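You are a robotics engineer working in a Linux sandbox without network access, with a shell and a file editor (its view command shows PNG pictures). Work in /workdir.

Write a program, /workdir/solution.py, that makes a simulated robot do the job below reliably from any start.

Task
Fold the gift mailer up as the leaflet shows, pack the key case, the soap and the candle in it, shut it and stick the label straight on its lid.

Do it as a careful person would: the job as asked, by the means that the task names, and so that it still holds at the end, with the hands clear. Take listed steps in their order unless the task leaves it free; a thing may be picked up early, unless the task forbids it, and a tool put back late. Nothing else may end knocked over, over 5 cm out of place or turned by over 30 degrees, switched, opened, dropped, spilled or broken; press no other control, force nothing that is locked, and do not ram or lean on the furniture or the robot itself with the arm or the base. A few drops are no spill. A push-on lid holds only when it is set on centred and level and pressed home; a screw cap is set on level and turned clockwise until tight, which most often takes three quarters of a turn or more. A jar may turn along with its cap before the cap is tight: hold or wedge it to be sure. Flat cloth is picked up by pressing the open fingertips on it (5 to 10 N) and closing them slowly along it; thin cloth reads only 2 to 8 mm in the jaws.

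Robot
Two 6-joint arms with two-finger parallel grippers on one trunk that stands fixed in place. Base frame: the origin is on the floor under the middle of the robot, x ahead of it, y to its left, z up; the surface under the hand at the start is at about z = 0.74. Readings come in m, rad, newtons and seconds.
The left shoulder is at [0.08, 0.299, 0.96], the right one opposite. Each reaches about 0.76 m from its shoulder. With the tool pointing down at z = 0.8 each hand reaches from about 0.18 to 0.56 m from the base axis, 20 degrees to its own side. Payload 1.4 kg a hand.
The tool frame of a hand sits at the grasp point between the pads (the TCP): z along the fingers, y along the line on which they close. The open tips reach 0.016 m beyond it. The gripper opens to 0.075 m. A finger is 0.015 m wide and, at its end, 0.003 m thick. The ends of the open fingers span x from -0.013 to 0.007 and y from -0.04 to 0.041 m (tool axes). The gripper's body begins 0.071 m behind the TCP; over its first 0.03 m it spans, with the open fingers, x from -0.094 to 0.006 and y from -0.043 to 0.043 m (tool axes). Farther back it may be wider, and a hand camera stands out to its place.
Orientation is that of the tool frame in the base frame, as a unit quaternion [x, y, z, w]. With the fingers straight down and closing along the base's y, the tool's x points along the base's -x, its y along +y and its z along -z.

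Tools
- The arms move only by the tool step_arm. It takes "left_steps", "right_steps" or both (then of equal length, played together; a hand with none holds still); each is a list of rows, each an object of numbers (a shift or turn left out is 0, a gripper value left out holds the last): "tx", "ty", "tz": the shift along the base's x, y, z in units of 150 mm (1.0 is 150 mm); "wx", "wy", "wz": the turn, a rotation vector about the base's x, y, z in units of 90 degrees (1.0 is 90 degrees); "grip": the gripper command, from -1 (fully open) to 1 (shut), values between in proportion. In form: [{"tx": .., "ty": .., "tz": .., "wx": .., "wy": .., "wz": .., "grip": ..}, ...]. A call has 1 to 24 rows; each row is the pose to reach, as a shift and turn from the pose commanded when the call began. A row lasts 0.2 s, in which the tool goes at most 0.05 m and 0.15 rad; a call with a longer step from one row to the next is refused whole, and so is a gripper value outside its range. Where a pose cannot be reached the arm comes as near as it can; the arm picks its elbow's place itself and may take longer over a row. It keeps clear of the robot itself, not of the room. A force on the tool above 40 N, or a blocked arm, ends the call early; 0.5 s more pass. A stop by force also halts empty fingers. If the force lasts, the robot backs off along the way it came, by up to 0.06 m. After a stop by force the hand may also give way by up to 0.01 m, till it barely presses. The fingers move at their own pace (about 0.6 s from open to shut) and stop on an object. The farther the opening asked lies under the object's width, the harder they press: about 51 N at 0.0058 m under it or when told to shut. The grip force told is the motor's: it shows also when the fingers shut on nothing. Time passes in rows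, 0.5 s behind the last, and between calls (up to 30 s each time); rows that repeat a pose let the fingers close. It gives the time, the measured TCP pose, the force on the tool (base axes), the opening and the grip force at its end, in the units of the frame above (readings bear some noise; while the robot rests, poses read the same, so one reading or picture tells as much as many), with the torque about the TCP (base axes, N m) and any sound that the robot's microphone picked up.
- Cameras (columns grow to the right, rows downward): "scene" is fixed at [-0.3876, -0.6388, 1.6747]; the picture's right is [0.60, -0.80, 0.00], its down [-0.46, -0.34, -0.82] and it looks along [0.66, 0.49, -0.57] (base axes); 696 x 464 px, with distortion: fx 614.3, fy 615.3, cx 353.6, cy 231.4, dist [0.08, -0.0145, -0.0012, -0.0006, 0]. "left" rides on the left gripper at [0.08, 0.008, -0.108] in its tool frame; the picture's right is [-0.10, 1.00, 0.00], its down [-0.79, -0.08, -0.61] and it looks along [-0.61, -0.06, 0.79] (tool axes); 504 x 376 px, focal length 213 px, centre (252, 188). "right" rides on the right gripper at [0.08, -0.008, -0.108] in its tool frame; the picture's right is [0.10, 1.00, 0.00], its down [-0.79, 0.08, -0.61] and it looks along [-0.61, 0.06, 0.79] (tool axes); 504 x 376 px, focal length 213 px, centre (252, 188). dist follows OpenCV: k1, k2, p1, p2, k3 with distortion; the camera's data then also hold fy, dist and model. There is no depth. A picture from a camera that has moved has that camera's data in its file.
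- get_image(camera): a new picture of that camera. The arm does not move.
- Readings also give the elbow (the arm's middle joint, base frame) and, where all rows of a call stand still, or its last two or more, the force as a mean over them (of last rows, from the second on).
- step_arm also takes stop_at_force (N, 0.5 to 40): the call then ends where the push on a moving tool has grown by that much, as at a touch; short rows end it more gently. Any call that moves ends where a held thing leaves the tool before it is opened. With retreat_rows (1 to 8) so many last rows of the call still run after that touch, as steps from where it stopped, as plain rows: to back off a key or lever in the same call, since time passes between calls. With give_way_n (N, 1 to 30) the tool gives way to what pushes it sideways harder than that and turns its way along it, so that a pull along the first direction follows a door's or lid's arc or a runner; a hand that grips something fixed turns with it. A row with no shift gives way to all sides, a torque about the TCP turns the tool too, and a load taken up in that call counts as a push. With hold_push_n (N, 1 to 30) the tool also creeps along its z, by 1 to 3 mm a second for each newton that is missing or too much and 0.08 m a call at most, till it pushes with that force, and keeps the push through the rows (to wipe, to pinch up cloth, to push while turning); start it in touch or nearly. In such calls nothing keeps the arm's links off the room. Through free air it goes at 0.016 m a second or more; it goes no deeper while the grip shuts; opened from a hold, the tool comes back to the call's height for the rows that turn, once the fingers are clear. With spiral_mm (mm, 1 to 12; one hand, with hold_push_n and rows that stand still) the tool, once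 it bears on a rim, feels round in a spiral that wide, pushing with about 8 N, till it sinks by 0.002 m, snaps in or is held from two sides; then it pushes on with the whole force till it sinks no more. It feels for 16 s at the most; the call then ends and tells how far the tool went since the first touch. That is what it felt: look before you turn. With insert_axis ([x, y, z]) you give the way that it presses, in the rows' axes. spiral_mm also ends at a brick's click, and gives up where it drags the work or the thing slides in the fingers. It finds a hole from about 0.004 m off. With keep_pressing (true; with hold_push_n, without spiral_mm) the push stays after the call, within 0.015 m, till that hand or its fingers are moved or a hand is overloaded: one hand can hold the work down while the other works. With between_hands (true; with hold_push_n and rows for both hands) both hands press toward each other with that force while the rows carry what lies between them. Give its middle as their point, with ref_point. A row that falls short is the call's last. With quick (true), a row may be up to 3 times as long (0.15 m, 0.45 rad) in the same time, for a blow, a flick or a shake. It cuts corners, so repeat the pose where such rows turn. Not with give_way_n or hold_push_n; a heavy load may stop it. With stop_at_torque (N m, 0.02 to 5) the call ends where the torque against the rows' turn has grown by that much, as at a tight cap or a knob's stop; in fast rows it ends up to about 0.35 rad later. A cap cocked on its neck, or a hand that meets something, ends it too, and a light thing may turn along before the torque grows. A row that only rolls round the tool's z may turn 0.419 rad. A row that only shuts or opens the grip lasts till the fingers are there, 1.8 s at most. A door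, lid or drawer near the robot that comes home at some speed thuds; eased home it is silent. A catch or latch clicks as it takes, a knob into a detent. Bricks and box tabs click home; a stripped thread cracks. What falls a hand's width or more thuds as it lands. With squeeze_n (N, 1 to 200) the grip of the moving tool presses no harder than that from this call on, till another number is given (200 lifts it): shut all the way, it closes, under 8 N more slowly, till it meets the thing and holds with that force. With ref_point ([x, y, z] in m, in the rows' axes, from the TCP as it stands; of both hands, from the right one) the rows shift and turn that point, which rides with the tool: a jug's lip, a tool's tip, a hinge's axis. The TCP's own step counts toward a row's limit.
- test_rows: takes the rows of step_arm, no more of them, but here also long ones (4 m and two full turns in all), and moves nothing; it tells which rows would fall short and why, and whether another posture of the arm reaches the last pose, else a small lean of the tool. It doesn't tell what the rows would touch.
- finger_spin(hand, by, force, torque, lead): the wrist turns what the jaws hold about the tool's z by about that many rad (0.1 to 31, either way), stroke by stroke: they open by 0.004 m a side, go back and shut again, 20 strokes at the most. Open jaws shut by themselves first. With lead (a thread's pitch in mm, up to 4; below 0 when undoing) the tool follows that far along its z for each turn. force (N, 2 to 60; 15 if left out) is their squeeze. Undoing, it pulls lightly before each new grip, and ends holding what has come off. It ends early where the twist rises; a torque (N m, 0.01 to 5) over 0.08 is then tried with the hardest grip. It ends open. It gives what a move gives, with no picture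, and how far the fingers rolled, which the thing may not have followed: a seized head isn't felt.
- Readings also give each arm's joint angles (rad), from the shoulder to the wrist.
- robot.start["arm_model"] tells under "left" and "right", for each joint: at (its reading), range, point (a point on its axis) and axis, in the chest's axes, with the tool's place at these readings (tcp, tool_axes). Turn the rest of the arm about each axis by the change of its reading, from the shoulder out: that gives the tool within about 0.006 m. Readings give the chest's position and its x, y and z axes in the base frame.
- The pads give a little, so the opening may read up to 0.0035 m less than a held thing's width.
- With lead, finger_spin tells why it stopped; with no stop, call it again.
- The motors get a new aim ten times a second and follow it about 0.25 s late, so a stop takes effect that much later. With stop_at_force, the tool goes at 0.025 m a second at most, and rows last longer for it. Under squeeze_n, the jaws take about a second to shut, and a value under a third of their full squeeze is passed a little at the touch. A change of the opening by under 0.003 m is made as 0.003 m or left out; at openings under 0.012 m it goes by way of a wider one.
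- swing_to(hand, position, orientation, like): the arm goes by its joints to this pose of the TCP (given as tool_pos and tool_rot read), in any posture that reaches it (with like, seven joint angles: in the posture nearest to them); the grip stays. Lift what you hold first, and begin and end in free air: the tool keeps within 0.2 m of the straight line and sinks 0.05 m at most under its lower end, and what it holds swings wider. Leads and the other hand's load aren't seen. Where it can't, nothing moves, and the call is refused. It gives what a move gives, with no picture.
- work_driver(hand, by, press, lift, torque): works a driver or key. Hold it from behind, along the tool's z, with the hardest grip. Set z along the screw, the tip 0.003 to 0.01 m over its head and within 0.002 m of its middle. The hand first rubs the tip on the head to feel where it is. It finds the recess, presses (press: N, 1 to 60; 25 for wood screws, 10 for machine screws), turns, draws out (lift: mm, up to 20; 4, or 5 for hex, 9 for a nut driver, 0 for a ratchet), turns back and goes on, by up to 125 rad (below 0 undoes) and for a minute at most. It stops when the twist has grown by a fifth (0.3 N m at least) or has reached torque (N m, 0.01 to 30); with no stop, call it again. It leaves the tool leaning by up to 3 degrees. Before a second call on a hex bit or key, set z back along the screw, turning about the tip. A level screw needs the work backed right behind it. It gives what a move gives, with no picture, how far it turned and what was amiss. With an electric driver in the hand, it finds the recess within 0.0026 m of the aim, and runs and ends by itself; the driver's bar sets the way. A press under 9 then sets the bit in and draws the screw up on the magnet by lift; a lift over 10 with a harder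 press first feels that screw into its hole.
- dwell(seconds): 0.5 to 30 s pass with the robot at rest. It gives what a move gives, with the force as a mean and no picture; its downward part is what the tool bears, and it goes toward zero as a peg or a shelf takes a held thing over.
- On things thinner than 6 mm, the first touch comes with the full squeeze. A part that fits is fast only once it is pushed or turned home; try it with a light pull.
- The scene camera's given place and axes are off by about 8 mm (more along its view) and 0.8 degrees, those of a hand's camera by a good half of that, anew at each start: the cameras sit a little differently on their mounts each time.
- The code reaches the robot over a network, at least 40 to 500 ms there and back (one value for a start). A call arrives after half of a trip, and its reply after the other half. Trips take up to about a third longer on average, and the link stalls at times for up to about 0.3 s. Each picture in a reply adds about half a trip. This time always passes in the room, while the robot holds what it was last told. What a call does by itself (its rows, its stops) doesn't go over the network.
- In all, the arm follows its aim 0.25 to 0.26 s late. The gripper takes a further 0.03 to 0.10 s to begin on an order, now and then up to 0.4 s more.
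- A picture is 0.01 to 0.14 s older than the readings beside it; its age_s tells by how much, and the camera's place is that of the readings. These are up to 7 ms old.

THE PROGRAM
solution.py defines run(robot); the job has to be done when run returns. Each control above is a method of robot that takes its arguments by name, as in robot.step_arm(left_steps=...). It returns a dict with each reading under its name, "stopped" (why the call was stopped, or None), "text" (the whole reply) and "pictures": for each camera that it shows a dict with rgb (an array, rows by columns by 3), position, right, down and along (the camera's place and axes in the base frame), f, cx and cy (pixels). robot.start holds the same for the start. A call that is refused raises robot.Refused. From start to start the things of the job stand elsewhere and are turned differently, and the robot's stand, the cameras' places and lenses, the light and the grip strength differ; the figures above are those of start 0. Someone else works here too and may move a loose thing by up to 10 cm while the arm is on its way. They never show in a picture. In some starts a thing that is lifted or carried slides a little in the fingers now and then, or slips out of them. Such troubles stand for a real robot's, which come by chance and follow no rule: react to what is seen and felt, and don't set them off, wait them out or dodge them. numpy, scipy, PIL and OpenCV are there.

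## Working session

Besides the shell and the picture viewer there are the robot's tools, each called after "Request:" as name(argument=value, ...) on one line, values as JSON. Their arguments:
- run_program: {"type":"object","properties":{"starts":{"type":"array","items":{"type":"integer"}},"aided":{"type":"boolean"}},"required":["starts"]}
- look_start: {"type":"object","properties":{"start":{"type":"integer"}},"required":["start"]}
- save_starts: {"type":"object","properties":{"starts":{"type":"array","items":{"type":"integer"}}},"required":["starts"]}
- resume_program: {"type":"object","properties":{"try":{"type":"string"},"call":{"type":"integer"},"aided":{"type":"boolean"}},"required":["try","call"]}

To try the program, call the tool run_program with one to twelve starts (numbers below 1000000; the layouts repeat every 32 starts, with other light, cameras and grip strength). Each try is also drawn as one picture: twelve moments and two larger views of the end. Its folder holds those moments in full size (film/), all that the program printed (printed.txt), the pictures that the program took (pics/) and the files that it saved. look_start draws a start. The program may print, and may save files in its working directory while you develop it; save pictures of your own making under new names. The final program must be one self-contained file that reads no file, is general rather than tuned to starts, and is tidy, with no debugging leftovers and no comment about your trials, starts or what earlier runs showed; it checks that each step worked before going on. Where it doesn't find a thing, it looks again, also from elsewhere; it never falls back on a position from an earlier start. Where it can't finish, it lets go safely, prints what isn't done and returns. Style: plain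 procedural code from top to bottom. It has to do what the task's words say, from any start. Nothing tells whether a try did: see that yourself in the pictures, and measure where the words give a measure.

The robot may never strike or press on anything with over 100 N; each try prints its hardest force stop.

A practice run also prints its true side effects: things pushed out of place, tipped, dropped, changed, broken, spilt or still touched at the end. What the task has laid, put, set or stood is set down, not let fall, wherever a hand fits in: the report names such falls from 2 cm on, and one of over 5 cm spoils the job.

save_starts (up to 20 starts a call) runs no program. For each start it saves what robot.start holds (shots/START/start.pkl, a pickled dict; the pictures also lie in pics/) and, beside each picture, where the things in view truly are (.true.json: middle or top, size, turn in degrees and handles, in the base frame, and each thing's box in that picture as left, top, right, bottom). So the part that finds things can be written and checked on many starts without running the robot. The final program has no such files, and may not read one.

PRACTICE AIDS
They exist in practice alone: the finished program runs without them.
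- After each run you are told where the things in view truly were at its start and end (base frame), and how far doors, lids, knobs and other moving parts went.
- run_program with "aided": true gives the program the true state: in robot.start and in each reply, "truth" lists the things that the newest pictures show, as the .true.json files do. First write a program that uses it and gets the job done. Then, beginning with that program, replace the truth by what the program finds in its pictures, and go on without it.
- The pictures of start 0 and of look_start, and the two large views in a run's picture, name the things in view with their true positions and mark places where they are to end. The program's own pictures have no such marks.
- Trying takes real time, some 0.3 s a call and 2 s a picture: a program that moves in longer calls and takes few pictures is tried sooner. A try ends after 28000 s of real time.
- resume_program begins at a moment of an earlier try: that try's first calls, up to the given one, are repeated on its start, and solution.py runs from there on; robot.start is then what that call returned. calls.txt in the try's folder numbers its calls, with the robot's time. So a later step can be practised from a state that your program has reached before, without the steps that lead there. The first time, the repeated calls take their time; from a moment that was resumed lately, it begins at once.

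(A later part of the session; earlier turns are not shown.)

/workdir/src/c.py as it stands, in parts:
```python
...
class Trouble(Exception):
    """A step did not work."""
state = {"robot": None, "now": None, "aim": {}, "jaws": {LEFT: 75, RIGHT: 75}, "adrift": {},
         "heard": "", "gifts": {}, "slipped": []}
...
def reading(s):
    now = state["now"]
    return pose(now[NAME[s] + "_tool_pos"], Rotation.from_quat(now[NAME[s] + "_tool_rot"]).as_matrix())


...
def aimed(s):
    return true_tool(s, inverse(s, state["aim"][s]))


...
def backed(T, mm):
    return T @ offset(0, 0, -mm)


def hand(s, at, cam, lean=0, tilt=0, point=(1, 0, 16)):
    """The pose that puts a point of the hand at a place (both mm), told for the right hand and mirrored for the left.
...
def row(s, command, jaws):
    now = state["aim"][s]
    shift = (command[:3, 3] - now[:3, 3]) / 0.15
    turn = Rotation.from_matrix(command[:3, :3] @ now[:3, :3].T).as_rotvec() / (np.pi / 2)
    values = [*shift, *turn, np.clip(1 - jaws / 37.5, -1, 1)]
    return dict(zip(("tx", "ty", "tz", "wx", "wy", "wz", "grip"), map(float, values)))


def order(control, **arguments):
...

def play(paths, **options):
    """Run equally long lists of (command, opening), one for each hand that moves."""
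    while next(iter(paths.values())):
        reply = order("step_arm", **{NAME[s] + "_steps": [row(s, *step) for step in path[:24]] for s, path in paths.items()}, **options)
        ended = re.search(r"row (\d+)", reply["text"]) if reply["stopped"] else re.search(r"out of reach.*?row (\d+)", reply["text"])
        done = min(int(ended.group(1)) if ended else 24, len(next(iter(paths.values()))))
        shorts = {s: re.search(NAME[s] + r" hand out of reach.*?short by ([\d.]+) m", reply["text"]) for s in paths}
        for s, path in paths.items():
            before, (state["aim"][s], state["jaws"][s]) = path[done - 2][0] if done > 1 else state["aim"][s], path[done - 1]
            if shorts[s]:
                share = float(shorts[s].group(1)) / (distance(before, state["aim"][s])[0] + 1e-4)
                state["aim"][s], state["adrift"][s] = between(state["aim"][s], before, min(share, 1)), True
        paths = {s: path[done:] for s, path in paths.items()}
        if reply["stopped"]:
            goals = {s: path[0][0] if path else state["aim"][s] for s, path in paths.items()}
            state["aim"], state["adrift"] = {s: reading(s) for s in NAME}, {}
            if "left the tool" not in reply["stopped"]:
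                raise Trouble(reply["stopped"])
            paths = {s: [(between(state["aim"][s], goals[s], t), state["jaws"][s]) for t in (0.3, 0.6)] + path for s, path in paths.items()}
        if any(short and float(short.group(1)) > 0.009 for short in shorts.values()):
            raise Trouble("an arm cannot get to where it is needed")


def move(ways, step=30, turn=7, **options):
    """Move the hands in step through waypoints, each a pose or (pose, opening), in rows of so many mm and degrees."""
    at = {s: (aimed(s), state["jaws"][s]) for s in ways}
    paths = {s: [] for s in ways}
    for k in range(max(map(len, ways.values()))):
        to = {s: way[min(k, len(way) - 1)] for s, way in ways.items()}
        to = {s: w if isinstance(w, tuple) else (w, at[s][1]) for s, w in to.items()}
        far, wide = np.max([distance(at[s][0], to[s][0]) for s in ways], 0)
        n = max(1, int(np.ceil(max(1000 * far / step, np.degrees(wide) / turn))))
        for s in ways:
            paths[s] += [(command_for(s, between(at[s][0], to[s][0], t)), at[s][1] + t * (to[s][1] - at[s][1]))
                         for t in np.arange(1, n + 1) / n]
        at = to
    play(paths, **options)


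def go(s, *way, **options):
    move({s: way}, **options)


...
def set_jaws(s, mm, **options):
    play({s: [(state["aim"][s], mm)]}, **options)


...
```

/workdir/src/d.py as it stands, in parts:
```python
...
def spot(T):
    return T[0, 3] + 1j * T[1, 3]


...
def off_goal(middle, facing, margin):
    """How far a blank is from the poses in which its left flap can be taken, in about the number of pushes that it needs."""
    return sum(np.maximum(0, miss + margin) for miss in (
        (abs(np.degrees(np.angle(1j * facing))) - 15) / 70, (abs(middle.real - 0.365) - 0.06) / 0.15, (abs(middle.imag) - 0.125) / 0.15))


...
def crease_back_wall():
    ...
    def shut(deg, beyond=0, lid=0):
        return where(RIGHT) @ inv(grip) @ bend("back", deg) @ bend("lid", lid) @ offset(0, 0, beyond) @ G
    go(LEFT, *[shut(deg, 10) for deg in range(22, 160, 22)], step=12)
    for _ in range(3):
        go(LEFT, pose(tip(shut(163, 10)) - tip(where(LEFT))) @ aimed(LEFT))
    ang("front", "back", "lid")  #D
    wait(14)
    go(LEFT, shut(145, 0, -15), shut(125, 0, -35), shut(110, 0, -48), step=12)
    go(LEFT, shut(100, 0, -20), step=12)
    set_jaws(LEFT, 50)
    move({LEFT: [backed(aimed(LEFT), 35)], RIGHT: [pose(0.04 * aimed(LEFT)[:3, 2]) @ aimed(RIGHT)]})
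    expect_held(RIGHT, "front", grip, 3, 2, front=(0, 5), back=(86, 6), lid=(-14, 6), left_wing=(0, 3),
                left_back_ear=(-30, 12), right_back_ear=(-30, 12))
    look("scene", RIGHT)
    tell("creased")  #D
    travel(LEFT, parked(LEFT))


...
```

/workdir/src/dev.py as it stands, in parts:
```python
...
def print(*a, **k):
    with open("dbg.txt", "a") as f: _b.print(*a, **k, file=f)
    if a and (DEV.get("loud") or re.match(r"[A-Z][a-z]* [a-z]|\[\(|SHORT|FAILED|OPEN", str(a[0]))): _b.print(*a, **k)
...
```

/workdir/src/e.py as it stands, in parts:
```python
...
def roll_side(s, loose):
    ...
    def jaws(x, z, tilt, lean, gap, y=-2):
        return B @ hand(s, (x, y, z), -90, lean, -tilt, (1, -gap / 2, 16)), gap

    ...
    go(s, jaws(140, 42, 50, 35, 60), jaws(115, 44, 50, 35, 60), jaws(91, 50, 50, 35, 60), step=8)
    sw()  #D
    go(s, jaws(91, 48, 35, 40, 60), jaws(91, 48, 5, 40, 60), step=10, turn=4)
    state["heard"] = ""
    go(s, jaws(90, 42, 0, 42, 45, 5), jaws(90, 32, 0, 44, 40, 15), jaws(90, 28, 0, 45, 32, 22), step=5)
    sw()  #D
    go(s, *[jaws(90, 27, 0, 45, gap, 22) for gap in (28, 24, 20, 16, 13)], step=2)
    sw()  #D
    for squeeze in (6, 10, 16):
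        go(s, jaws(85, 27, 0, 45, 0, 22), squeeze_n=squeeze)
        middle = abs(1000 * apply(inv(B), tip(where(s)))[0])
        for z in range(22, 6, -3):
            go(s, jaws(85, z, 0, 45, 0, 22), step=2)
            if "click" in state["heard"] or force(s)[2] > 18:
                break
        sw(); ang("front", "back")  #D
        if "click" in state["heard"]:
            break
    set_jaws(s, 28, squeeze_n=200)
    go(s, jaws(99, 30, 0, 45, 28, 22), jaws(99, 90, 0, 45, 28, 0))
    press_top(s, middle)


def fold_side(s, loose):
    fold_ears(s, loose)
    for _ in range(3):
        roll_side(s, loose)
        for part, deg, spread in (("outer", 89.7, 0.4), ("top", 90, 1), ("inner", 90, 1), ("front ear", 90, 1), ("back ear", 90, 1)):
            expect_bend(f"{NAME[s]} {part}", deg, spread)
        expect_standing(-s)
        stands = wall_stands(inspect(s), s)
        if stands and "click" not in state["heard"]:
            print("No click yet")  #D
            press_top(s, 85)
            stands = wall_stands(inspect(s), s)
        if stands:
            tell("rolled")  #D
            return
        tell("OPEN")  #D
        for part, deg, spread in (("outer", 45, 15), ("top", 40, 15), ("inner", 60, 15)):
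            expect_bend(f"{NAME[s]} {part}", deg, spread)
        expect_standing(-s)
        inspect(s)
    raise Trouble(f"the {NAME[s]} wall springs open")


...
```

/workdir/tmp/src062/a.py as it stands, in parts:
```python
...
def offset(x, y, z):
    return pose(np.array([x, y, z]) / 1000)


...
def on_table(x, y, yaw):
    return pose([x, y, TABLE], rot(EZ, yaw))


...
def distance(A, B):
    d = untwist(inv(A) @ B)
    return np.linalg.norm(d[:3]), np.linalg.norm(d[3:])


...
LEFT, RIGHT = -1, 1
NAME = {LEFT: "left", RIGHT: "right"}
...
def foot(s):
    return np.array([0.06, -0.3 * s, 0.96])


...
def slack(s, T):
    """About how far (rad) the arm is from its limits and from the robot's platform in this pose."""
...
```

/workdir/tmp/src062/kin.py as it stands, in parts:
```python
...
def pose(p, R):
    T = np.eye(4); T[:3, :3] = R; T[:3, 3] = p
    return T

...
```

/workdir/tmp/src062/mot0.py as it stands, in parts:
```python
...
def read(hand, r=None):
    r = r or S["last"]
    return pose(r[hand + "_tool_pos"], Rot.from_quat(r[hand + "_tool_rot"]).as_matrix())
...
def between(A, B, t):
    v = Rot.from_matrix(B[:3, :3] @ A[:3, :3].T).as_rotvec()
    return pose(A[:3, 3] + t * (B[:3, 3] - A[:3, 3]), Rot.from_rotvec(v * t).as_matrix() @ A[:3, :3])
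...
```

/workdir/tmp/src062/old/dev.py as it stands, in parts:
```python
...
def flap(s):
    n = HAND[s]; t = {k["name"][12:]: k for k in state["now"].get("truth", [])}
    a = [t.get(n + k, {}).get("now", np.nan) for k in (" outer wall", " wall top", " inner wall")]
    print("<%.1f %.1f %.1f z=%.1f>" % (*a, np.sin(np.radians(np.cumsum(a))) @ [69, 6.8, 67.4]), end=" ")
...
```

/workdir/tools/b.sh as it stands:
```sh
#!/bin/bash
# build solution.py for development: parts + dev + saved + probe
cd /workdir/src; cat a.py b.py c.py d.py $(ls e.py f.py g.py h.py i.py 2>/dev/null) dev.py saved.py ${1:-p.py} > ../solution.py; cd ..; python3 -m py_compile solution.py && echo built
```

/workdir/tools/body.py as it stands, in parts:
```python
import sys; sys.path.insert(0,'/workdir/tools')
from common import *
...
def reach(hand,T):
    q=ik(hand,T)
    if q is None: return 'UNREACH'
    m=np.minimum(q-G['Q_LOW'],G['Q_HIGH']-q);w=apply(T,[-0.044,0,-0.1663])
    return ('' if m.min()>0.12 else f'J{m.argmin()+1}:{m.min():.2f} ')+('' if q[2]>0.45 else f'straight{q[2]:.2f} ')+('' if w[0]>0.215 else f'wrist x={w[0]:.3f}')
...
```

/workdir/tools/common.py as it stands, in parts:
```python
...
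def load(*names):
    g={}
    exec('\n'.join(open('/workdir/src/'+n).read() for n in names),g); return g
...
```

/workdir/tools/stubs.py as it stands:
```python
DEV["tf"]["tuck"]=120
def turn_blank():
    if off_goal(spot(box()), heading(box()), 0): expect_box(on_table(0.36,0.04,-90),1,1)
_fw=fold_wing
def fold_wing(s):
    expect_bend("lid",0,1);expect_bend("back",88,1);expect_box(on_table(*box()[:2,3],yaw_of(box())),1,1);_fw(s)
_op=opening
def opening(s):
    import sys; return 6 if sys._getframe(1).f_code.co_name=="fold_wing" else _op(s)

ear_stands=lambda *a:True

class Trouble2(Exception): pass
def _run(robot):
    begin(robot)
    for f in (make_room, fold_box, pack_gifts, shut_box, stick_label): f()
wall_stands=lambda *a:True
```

```bash
cd /workdir; cat > tmp/s4.py <<'E'
import sys; sys.path.insert(0,'/workdir/tools')
from body import *
np.set_printoptions(precision=2,suppress=True,linewidth=200)
s=LEFT
def sl(B,le=20):
    def pin(z): return B @ hand(-s, (0, 18, z), -60, 20, -15)
    def edge(x, z, tilt=22, lean=0): return B @ hand(s, (x, 22, z), -90, lean, -tilt, (1, -12, 16))
    E=[edge(240,60),edge(237,0),edge(221,20),edge(216,32,45,le/2),edge(203,38,56,le)]
    return min(slack(s,T) for T in E),min(slack(-s,pin(z)) for z in(-1,40,130))
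for le in (20,8):
 for y in (-0.12,0,0.12):
  print('lean',le,'y',y)
  for x in (0.305,0.32,0.335,0.35,0.38,0.425):
    print(x,' '.join('%5.2f/%5.2f'%sl(on_table(x,y,yaw),le) for yaw in (-105,-97,-90,-83,-75)))
E
python3 tmp/s4.py; grep -n "SHORT\|body" runs/063_start38/printed.txt; python3 - <<'E'
import pickle
L,M,n0=pickle.load(open('/workdir/runs/063_start38/log.pkl','rb'))
print(L[125][1]['text'][:900]); print(L[126][1]['text'][:600])
E
```

```text
lean 20 y -0.12
0.305  0.63/ 0.21  0.43/ 0.28  0.16/ 0.35 -0.10/ 0.43 -0.37/ 0.53
0.32  0.62/ 0.33  0.55/ 0.40  0.28/ 0.47  0.02/ 0.55 -0.25/ 0.65
0.335  0.62/ 0.45  0.67/ 0.52  0.40/ 0.59  0.14/ 0.67 -0.13/ 0.77
0.35  0.59/ 0.57  0.69/ 0.64  0.52/ 0.71  0.26/ 0.79 -0.01/ 0.81
0.38  0.47/ 0.81  0.68/ 0.88  0.72/ 0.88  0.50/ 0.82  0.23/ 0.76
0.425  0.02/ 0.91  0.52/ 0.85  0.71/ 0.80  0.72/ 0.73  0.51/ 0.66
lean 20 y 0
0.305  0.52/ 0.21  0.43/ 0.28  0.16/ 0.35 -0.10/ 0.43 -0.37/ 0.53
0.32  0.52/ 0.33  0.53/ 0.40  0.28/ 0.47  0.02/ 0.55 -0.25/ 0.65
0.335  0.52/ 0.45  0.53/ 0.52  0.40/ 0.59  0.14/ 0.67 -0.13/ 0.77
0.35  0.52/ 0.57  0.54/ 0.64  0.52/ 0.71  0.26/ 0.79 -0.01/ 0.81
0.38  0.43/ 0.81  0.54/ 0.88  0.57/ 0.86  0.50/ 0.81  0.23/ 0.75
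0.425  0.20/ 0.85  0.46/ 0.81  0.58/ 0.76  0.63/ 0.70  0.52/ 0.62
lean 20 y 0.12
0.305  0.49/ 0.21  0.43/ 0.28  0.16/ 0.35 -0.10/ 0.43 -0.37/ 0.53
0.32  0.46/ 0.33  0.55/ 0.40  0.28/ 0.47  0.02/ 0.55 -0.25/ 0.65
0.335  0.42/ 0.45  0.55/ 0.52  0.40/ 0.59  0.14/ 0.67 -0.13/ 0.68
0.35  0.38/ 0.57  0.52/ 0.64  0.52/ 0.71  0.26/ 0.70 -0.01/ 0.63
0.38  0.28/ 0.74  0.44/ 0.70  0.52/ 0.63  0.50/ 0.54  0.23/ 0.41
0.425 -0.04/ 0.43  0.28/ 0.31  0.45/ 0.14  0.52/-1.00  0.54/-1.00
lean 8 y -0.12
0.305  0.57/ 0.21  0.61/ 0.28  0.33/ 0.35  0.05/ 0.43 -0.25/ 0.53
0.32  0.57/ 0.33  0.60/ 0.40  0.45/ 0.47  0.17/ 0.55 -0.13/ 0.65
0.335  0.56/ 0.45  0.60/ 0.52  0.57/ 0.59  0.29/ 0.67 -0.01/ 0.77
0.35  0.56/ 0.57  0.60/ 0.64  0.65/ 0.71  0.41/ 0.79  0.11/ 0.81
0.38  0.47/ 0.81  0.59/ 0.88  0.64/ 0.88  0.65/ 0.82  0.35/ 0.76
0.425  0.02/ 0.91  0.52/ 0.85  0.63/ 0.80  0.70/ 0.73  0.69/ 0.66
lean 8 y 0
0.305  0.57/ 0.21  0.56/ 0.28  0.33/ 0.35  0.05/ 0.43 -0.25/ 0.53
0.32  0.57/ 0.33  0.56/ 0.40  0.45/ 0.47  0.17/ 0.55 -0.13/ 0.65
0.335  0.57/ 0.45  0.56/ 0.52  0.55/ 0.59  0.29/ 0.67 -0.01/ 0.77
0.35  0.53/ 0.57  0.56/ 0.64  0.55/ 0.71  0.41/ 0.79  0.11/ 0.81
0.38  0.43/ 0.81  0.55/ 0.88  0.55/ 0.86  0.56/ 0.81  0.35/ 0.75
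0.425  0.20/ 0.85  0.46/ 0.81  0.55/ 0.76  0.57/ 0.70  0.61/ 0.62
lean 8 y 0.12
0.305  0.24/ 0.21  0.42/ 0.28  0.33/ 0.35  0.05/ 0.43 -0.25/ 0.53
0.32  0.20/ 0.33  0.40/ 0.40  0.45/ 0.47  0.17/ 0.55 -0.13/ 0.65
0.335  0.16/ 0.45  0.37/ 0.52  0.55/ 0.59  0.29/ 0.67 -0.01/ 0.68
0.35  0.11/ 0.57  0.34/ 0.64  0.53/ 0.71  0.41/ 0.70  0.11/ 0.63
0.38 -0.02/ 0.74  0.28/ 0.70  0.49/ 0.63  0.58/ 0.54  0.35/ 0.41
0.425 -1.00/ 0.43  0.12/ 0.31  0.41/ 0.14  0.57/-1.00  0.56/-1.00
1:SHORT 126  row 12 (row 12: the arm would meet the robot's body; short by 0.004 m and 
4:SHORT 127  row 1 (row 1: the arm would meet the robot's body; short by 0.02 m and 0.0
time: 228.4
left_tool_pos: [0.3034, 0.2943, 0.7902]
left_tool_rot: [-0.08, 0.908, -0.378, 0.164]
left_wrist_force: [1.8, 1.7, -1.7]
left_moment: [-0.01, 0.01, 0.0]
left_opening: 0.0246
left_grip_force: 0.6
left_joint angles: [-0.476, 0.408, 0.0, 2.449, 0.262, 0.721, -0.29]
left_elbow: [0.1709, 0.3571, 1.202]
left hand out of reach, approached as far as the arm can: row 12 (row 12: the arm would meet the robot's body; short by 0.004 m and 0.087 rad)
right_tool_pos: [0.3359, 0.0629, 0.7602]
right_tool_rot: [-0.273, 0.939, 0.185, 0.096]
right_wrist_force: [-0.2, -2.0, 9.6]
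right_moment: [-0.02, 0.04, 0.0]
right_opening: 0.0
right_grip_force: 39.7
right_joint angles: [0.815, 0.794, 0.0, 1.66, 0.328, 1.353, 0.288]
right_elbow: [0.203, -0.1479, 1.1451]
left joints allow a turn about the tool's z of: [1.745, -2.443]
chest position: [0.0, -0.0002, 0.96]
chest axes: [[1.0, 0.0, 0.0001], [0.0, 1.0
time: 229.7
left_tool_pos: [0.3034, 0.2943, 0.7902]
left_tool_rot: [-0.08, 0.908, -0.378, 0.164]
left_wrist_force: [0.9, 0.7, -1.0]
left_moment: [0.04, 0.03, 0.0]
left_opening: 0.0246
left_grip_force: 0.5
left_joint angles: [-0.476, 0.407, 0.0, 2.449, 0.262, 0.721, -0.29]
left_elbow: [0.1709, 0.3571, 1.202]
left hand out of reach, approached as far as the arm can: row 1 (row 1: the arm would meet the robot's body; short by 0.02 m and 0.0 rad)
right_tool_pos: [0.3359, 0.063, 0.7602]
right_tool_rot: [-0.273, 0.939, 0.185, 0.096]
right_wrist_force: [-0.1, -3.3, 9.5]
right_moment: [-0.06, 0.03, 0.
```

```bash
cd /workdir; python3 - <<'E'
import re
def sub(f,a,b):
    s=open(f).read(); assert s.count(a)==1,(f,a,s.count(a)); open(f,'w').write(s.replace(a,b))
sub('src/d.py','''    return sum(np.maximum(0, miss + margin) for miss in (
        (abs(np.degrees(np.angle(1j * facing))) - 15) / 70, (abs(middle.real - 0.365) - 0.06) / 0.15, (abs(middle.imag) - 0.125) / 0.15))
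''','''    flap = middle + facing * (-0.22 + 0.022j)
    ahead = np.maximum(abs(middle.real - 0.36) - 0.065, abs(flap.real - 0.405) - 0.075)
    aside = np.maximum(abs(middle.imag) - 0.125, abs(middle - spot(pose(foot(RIGHT)))) - 0.535)
    return sum(np.maximum(0, miss + margin) for miss in ((abs(np.angle(1j * facing, True)) - 15) / 70, ahead / 0.15, aside / 0.15))
''')
sub('src/d.py','''    go(LEFT, shut(100, 0, -20), step=12)
    set_jaws(LEFT, 50)
    move({LEFT: [backed(aimed(LEFT), 35)], RIGHT: [pose(0.04 * aimed(LEFT)[:3, 2]) @ aimed(RIGHT)]})
''','''    nearer = offset(-45, 0, -25)
    move({LEFT: [nearer @ shut(100, 0, -20)], RIGHT: [nearer @ aimed(RIGHT)]}, step=12)
    set_jaws(LEFT, 50)
    go(LEFT, backed(aimed(LEFT), 75))
''')
s=open('src/c.py').read()
a=s.index('def play(');b=s.index('def move(')
s=s[:a]+'''def play(paths, **options):
    """Run equally long lists of (command, opening), one for each hand that moves."""
    while next(iter(paths.values())):
        reply = order("step_arm", **{NAME[s] + "_steps": [row(s, *step) for step in path[:24]] for s, path in paths.items()}, **options)
        ended = re.search(r"row (\\d+)", reply["text"]) if reply["stopped"] else re.search(r"out of reach.*?row (\\d+)", reply["text"])
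        done, missing = min(int(ended.group(1)) if ended else 24, len(next(iter(paths.values())))), 0
        for s, path in paths.items():
            before, (state["aim"][s], state["jaws"][s]) = path[done - 2][0] if done > 1 else state["aim"][s], path[done - 1]
            short = re.search(NAME[s] + r" hand out of reach.*?short by ([\\d.]+) m and ([\\d.]+) rad", reply["text"])
            if short:
                shares = np.array(short.groups(), float) / np.add(distance(before, state["aim"][s]), (0.001, 0.004))
                state["aim"][s], state["adrift"][s] = between(state["aim"][s], before, min(shares.max(), 1)), True
                missing = max(missing, float(short.group(1)))
        paths = {s: path[done:] for s, path in paths.items()}
        goals = {s: path[0][0] if path else state["aim"][s] for s, path in paths.items()}
        if reply["stopped"]:
            state["aim"], state["adrift"] = {s: reading(s) for s in NAME}, {}
            if "left the tool" not in reply["stopped"]:
                raise Trouble(reply["stopped"])
        if missing > 0.009:
            raise Trouble("an arm cannot get to where it is needed")
        if reply["stopped"] or (ended and next(iter(paths.values()))):
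            paths = {s: [(between(state["aim"][s], goals[s], t), state["jaws"][s]) for t in (0.3, 0.6)] + path for s, path in paths.items()}


'''+s[b:]
open('src/c.py','w').write(s)
sub('src/e.py','''    for squeeze in (6, 10, 16):
        go(s, jaws(85, 27, 0, 45, 0, 22), squeeze_n=squeeze)
        middle =''','''    for _ in range(3):
        # A firm pinch brings the tab over its slot, but only a light one lets the fingers drag it in.
        go(s, jaws(85, 29, 0, 45, 0, 22), squeeze_n=12)
        go(s, jaws(85, 27, 0, 45, 0, 22), squeeze_n=6)
        middle =''')
sub('src/e.py','''            break
    set_jaws(s, 28, squeeze_n=200)''','''            break
        go(s, jaws(87, 22, 0, 45, 14, 22), jaws(87, 27, 0, 45, 14, 22))
    set_jaws(s, 28, squeeze_n=200)''')
E
cat tmp/r2.py | head -40; cat tools/ck.py
```

```text
import sys,time; sys.path.insert(0,'/workdir/tools')
from common import *
import body
g=load('a.py','b.py','c.py','d.py','e.py','f.py','g.py','h.py');globals().update({k:v for k,v in g.items() if not k.startswith('__')})
TH=pickle.load(open('tmp/TH.pkl','rb'));rng=np.random.default_rng(int(sys.argv[3]));noise=float(sys.argv[1])
FOOT=[.64,.68,.76,.73,.68,.735,.66,.73,.70,.72,.73,.80,.78,.78,.78,.645,.735,.80,.735,.71,.755,.66,.715,.70,.78,.645,.765,.76,.765,.765,.665,.785]
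for n in range(int(sys.argv[2]),32,2):
    t=TH[n];B=true_flat(list(t.values()));expect_box(B,1,1);state['label']=pose(t['label']['centre'],rot(EZ,t['label']['yaw']));state['leaflet']=FOOT[n]+0.015*rng.normal()
    o='%2d %.2f %.2f %4.0f:'%(n,*B[:2,3],yaw_of(B));t0=time.time()
    for k in range(14):
        if off_goal(spot(box()), heading(box()), 0) == 0: break
        try: r=next_stroke()
        except Trouble as e: o+=' STUCK';break
        s,st,pv,pu,iw,an=r[:6];s=int(s.real);h=heading(box());sl=9;gap=999
        for z in (0,70,110):
          for sh in (0,1.05):
            tu=np.exp(1j*sh*an.real);A=fingertip(s,spot(box())+h*(pv+tu*(pu-0.012*iw-pv)),z,st,h*tu*iw);P=fingertip(-s,spot(box())+h*pv,z)
            sl=min(sl,slack(s,A),slack(-s,P));gap=min(gap,body.vs_hand(body.cloud(s,A,0),body.cloud(-s,P,0))[0])
        e=noise*rng.normal(size=3)
        expect_box(on_table(r[6].real+0.005*e[0],r[6].imag+0.005*e[1],np.degrees(np.angle(r[7]))+2*e[2]-noise*np.sign(r[5].real)),1,1);o+=' %s%.0f'%('LR'[int(r[0].real>0)],np.degrees(r[5].real))+"'"*int(st!=1)+('(s%.2f)'%sl)*int(sl<0.05)+('(g%.0f)'%gap)*int(gap<40)
    print(o,'%.0fs'%(time.time()-t0))
import sys,pickle,base64,zlib,glob
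run=sorted(glob.glob(f'/workdir/runs/{sys.argv[1]}*'))[0];L,M,_=pickle.load(open(run+'/log.pkl','rb'))
open('/workdir/src/saved.py','w').write('SAVED = %r\n'%base64.b64encode(zlib.compress(pickle.dumps(M[sys.argv[2]]))).decode());print(run.split('/')[-1],'call',M[sys.argv[2]][0])
```

```bash
cd /workdir; python3 - <<'E'
def sub(f,a,b):
    s=open(f).read(); assert s.count(a)==1,(f,a,s.count(a)); open(f,'w').write(s.replace(a,b))
sub('src/c.py','''    while next(iter(paths.values())):
        reply''','''    hitches = 0
    while next(iter(paths.values())):
        reply''')
sub('src/c.py','''        if missing > 0.009:
''','''        hitches += bool(ended)
        if missing > 0.009 or hitches > 8:
''')
E
cat > tools/sub.py <<'E'
def sub(f,a,b):
    f='/workdir/src/'+f;s=open(f).read(); assert s.count(a)==1,(f,a,s.count(a)); open(f,'w').write(s.replace(a,b))
E
tools/b.sh; export OMP_NUM_THREADS=1; (timeout 500 python3 tmp/r2.py 1 0 1 > tmp/o0.txt &  timeout 500 python3 tmp/r2.py 1 1 1 > tmp/o1.txt; wait); cat tmp/o0.txt tmp/o1.txt
```

```text
built
 0 0.32 0.07  -92: 0s
 2 0.47 -0.01 -172: L60 L20 0s
 4 0.38 0.09  -72: R-20 0s
 6 0.35 0.10 -125: L25 0s
 8 0.48 0.20   95: R-10' R-40 L-20' L10 L-20'(g27) L-50' R-35 L-20' 16s
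10 0.36 -0.03  -71: L-20'(g16) 0s
12 0.52 0.06   56: R-30 R-35' R-50 L-30' 2s
14 0.40 -0.05 -108: L20 0s
16 0.46 -0.10   30: L-40' R-60(g39) L-20' 0s
18 0.46 -0.09  -44: R-45 0s
20 0.40 -0.00 -112: L20 0s
22 0.42 -0.12  -84: 0s
24 0.47 -0.06  -67: L20' R-45 0s
26 0.46 -0.05  -14: R-60(g35) R-20 0s
28 0.44 0.14 -144: L55 0s
30 0.32 0.02 -120: L15' R15' 0s
 1 0.48 0.04  119: L35 L50' L25 R20' L30' 3s
 3 0.37 -0.02  -97: 0s
 5 0.41 -0.12  -89: 0s
 7 0.42 0.04  -83: 0s
 9 0.35 0.01  -92: 0s
11 0.46 0.03 -104: L20 0s
13 0.39 -0.00  -65: L-25' 0s
15 0.36 0.11 -122: L30 0s
17 0.47 0.06 -139: L40 0s
19 0.36 0.07 -133: L15' R10' L20' 1s
21 0.35 -0.01  -85: 0s
23 0.38 0.06 -115: L25 0s
25 0.39 0.06 -148: L25 L25 0s
27 0.41 -0.04 -107: L15 0s
29 0.50 -0.00   41: R-20 L-50' R-35 R-25 1s
31 0.45 0.07  -78: R-15 0s
```

```bash
cd /workdir; python3 tools/dry.py 0 6 3 25 2>&1 | cut -c1-170; rm -rf tmp/src064; cp -r src tmp/src064
```

```text
1015 card feeder 5.12  [25, 6] 2 | if not find_blank("scene", -s, s):
1015 card leaflet 1.80  [25] 1 | if not find_blank("scene", -s, s):
1018 card feeder 5.12  [25, 6] 2 | look(s)
1018 card leaflet 1.80  [25] 1 | look(s)
1040 -1 slack 0.02  [0] 1 | go(LEFT, between(box(), flat, 0.6) @ inv(box()) @ aimed(LEFT), B @ fla
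1045 1 slack 0.02 wrist x=0.207 [0, 25] 2 | travel(RIGHT, *[backed(B @ WALL_GRIP @ offset(0, 15, 0), mm) for mm in
1088 -1 slack 0.05 J4:0.05  [0, 25] 2 | travel(LEFT, backed(B @ wing_grip, 100), backed(B @ wing_grip, 70))
1188 1 feeder 11.52  [25] 1 | travel(s, push(5, 85, 45 if e < 0 else 25), jaws=0)
1189 1 feeder 8.33  [25] 1 | go(s, push(-20, 72, 5), push(-32 - 8 * e, 52), *[push(deg) for deg in 
1400 1 slack 0.05 J6:0.05  [6, 25] 2 | go(s, wing_jaws(s, L, 48, 20, 45), wing_jaws(s, L, 90, 5, 60), wing_ja
1739 1 slack 0.05 wrist x=0.211 [25] 1 | go(RIGHT, pinch, step=1.6)
1740 1 slack 0.05 wrist x=0.211 [25] 1 | set_jaws(RIGHT, 0)
1806 hands 24.00 rail/rail [6] 1 | go(LEFT, dab(0, y, 8), dab(0, y, 3), step=10)
1807 hands 22.00 rail/rail [6] 1 | feel_down(LEFT, 12)
1808 1 slack 0.06 wrist x=0.212 [6] 1 | go(RIGHT, at(3, 0, 0, 12), at(3, 0, 45, 12), step=2)
1808 hands 15.00 rail/f- [6, 0, 3, 25] 4 | go(RIGHT, at(3, 0, 0, 12), at(3, 0, 45, 12), step=2)
1810 hands 12.00 rail/f- [6] 1 | travel(RIGHT, away(RIGHT))
dry done
```

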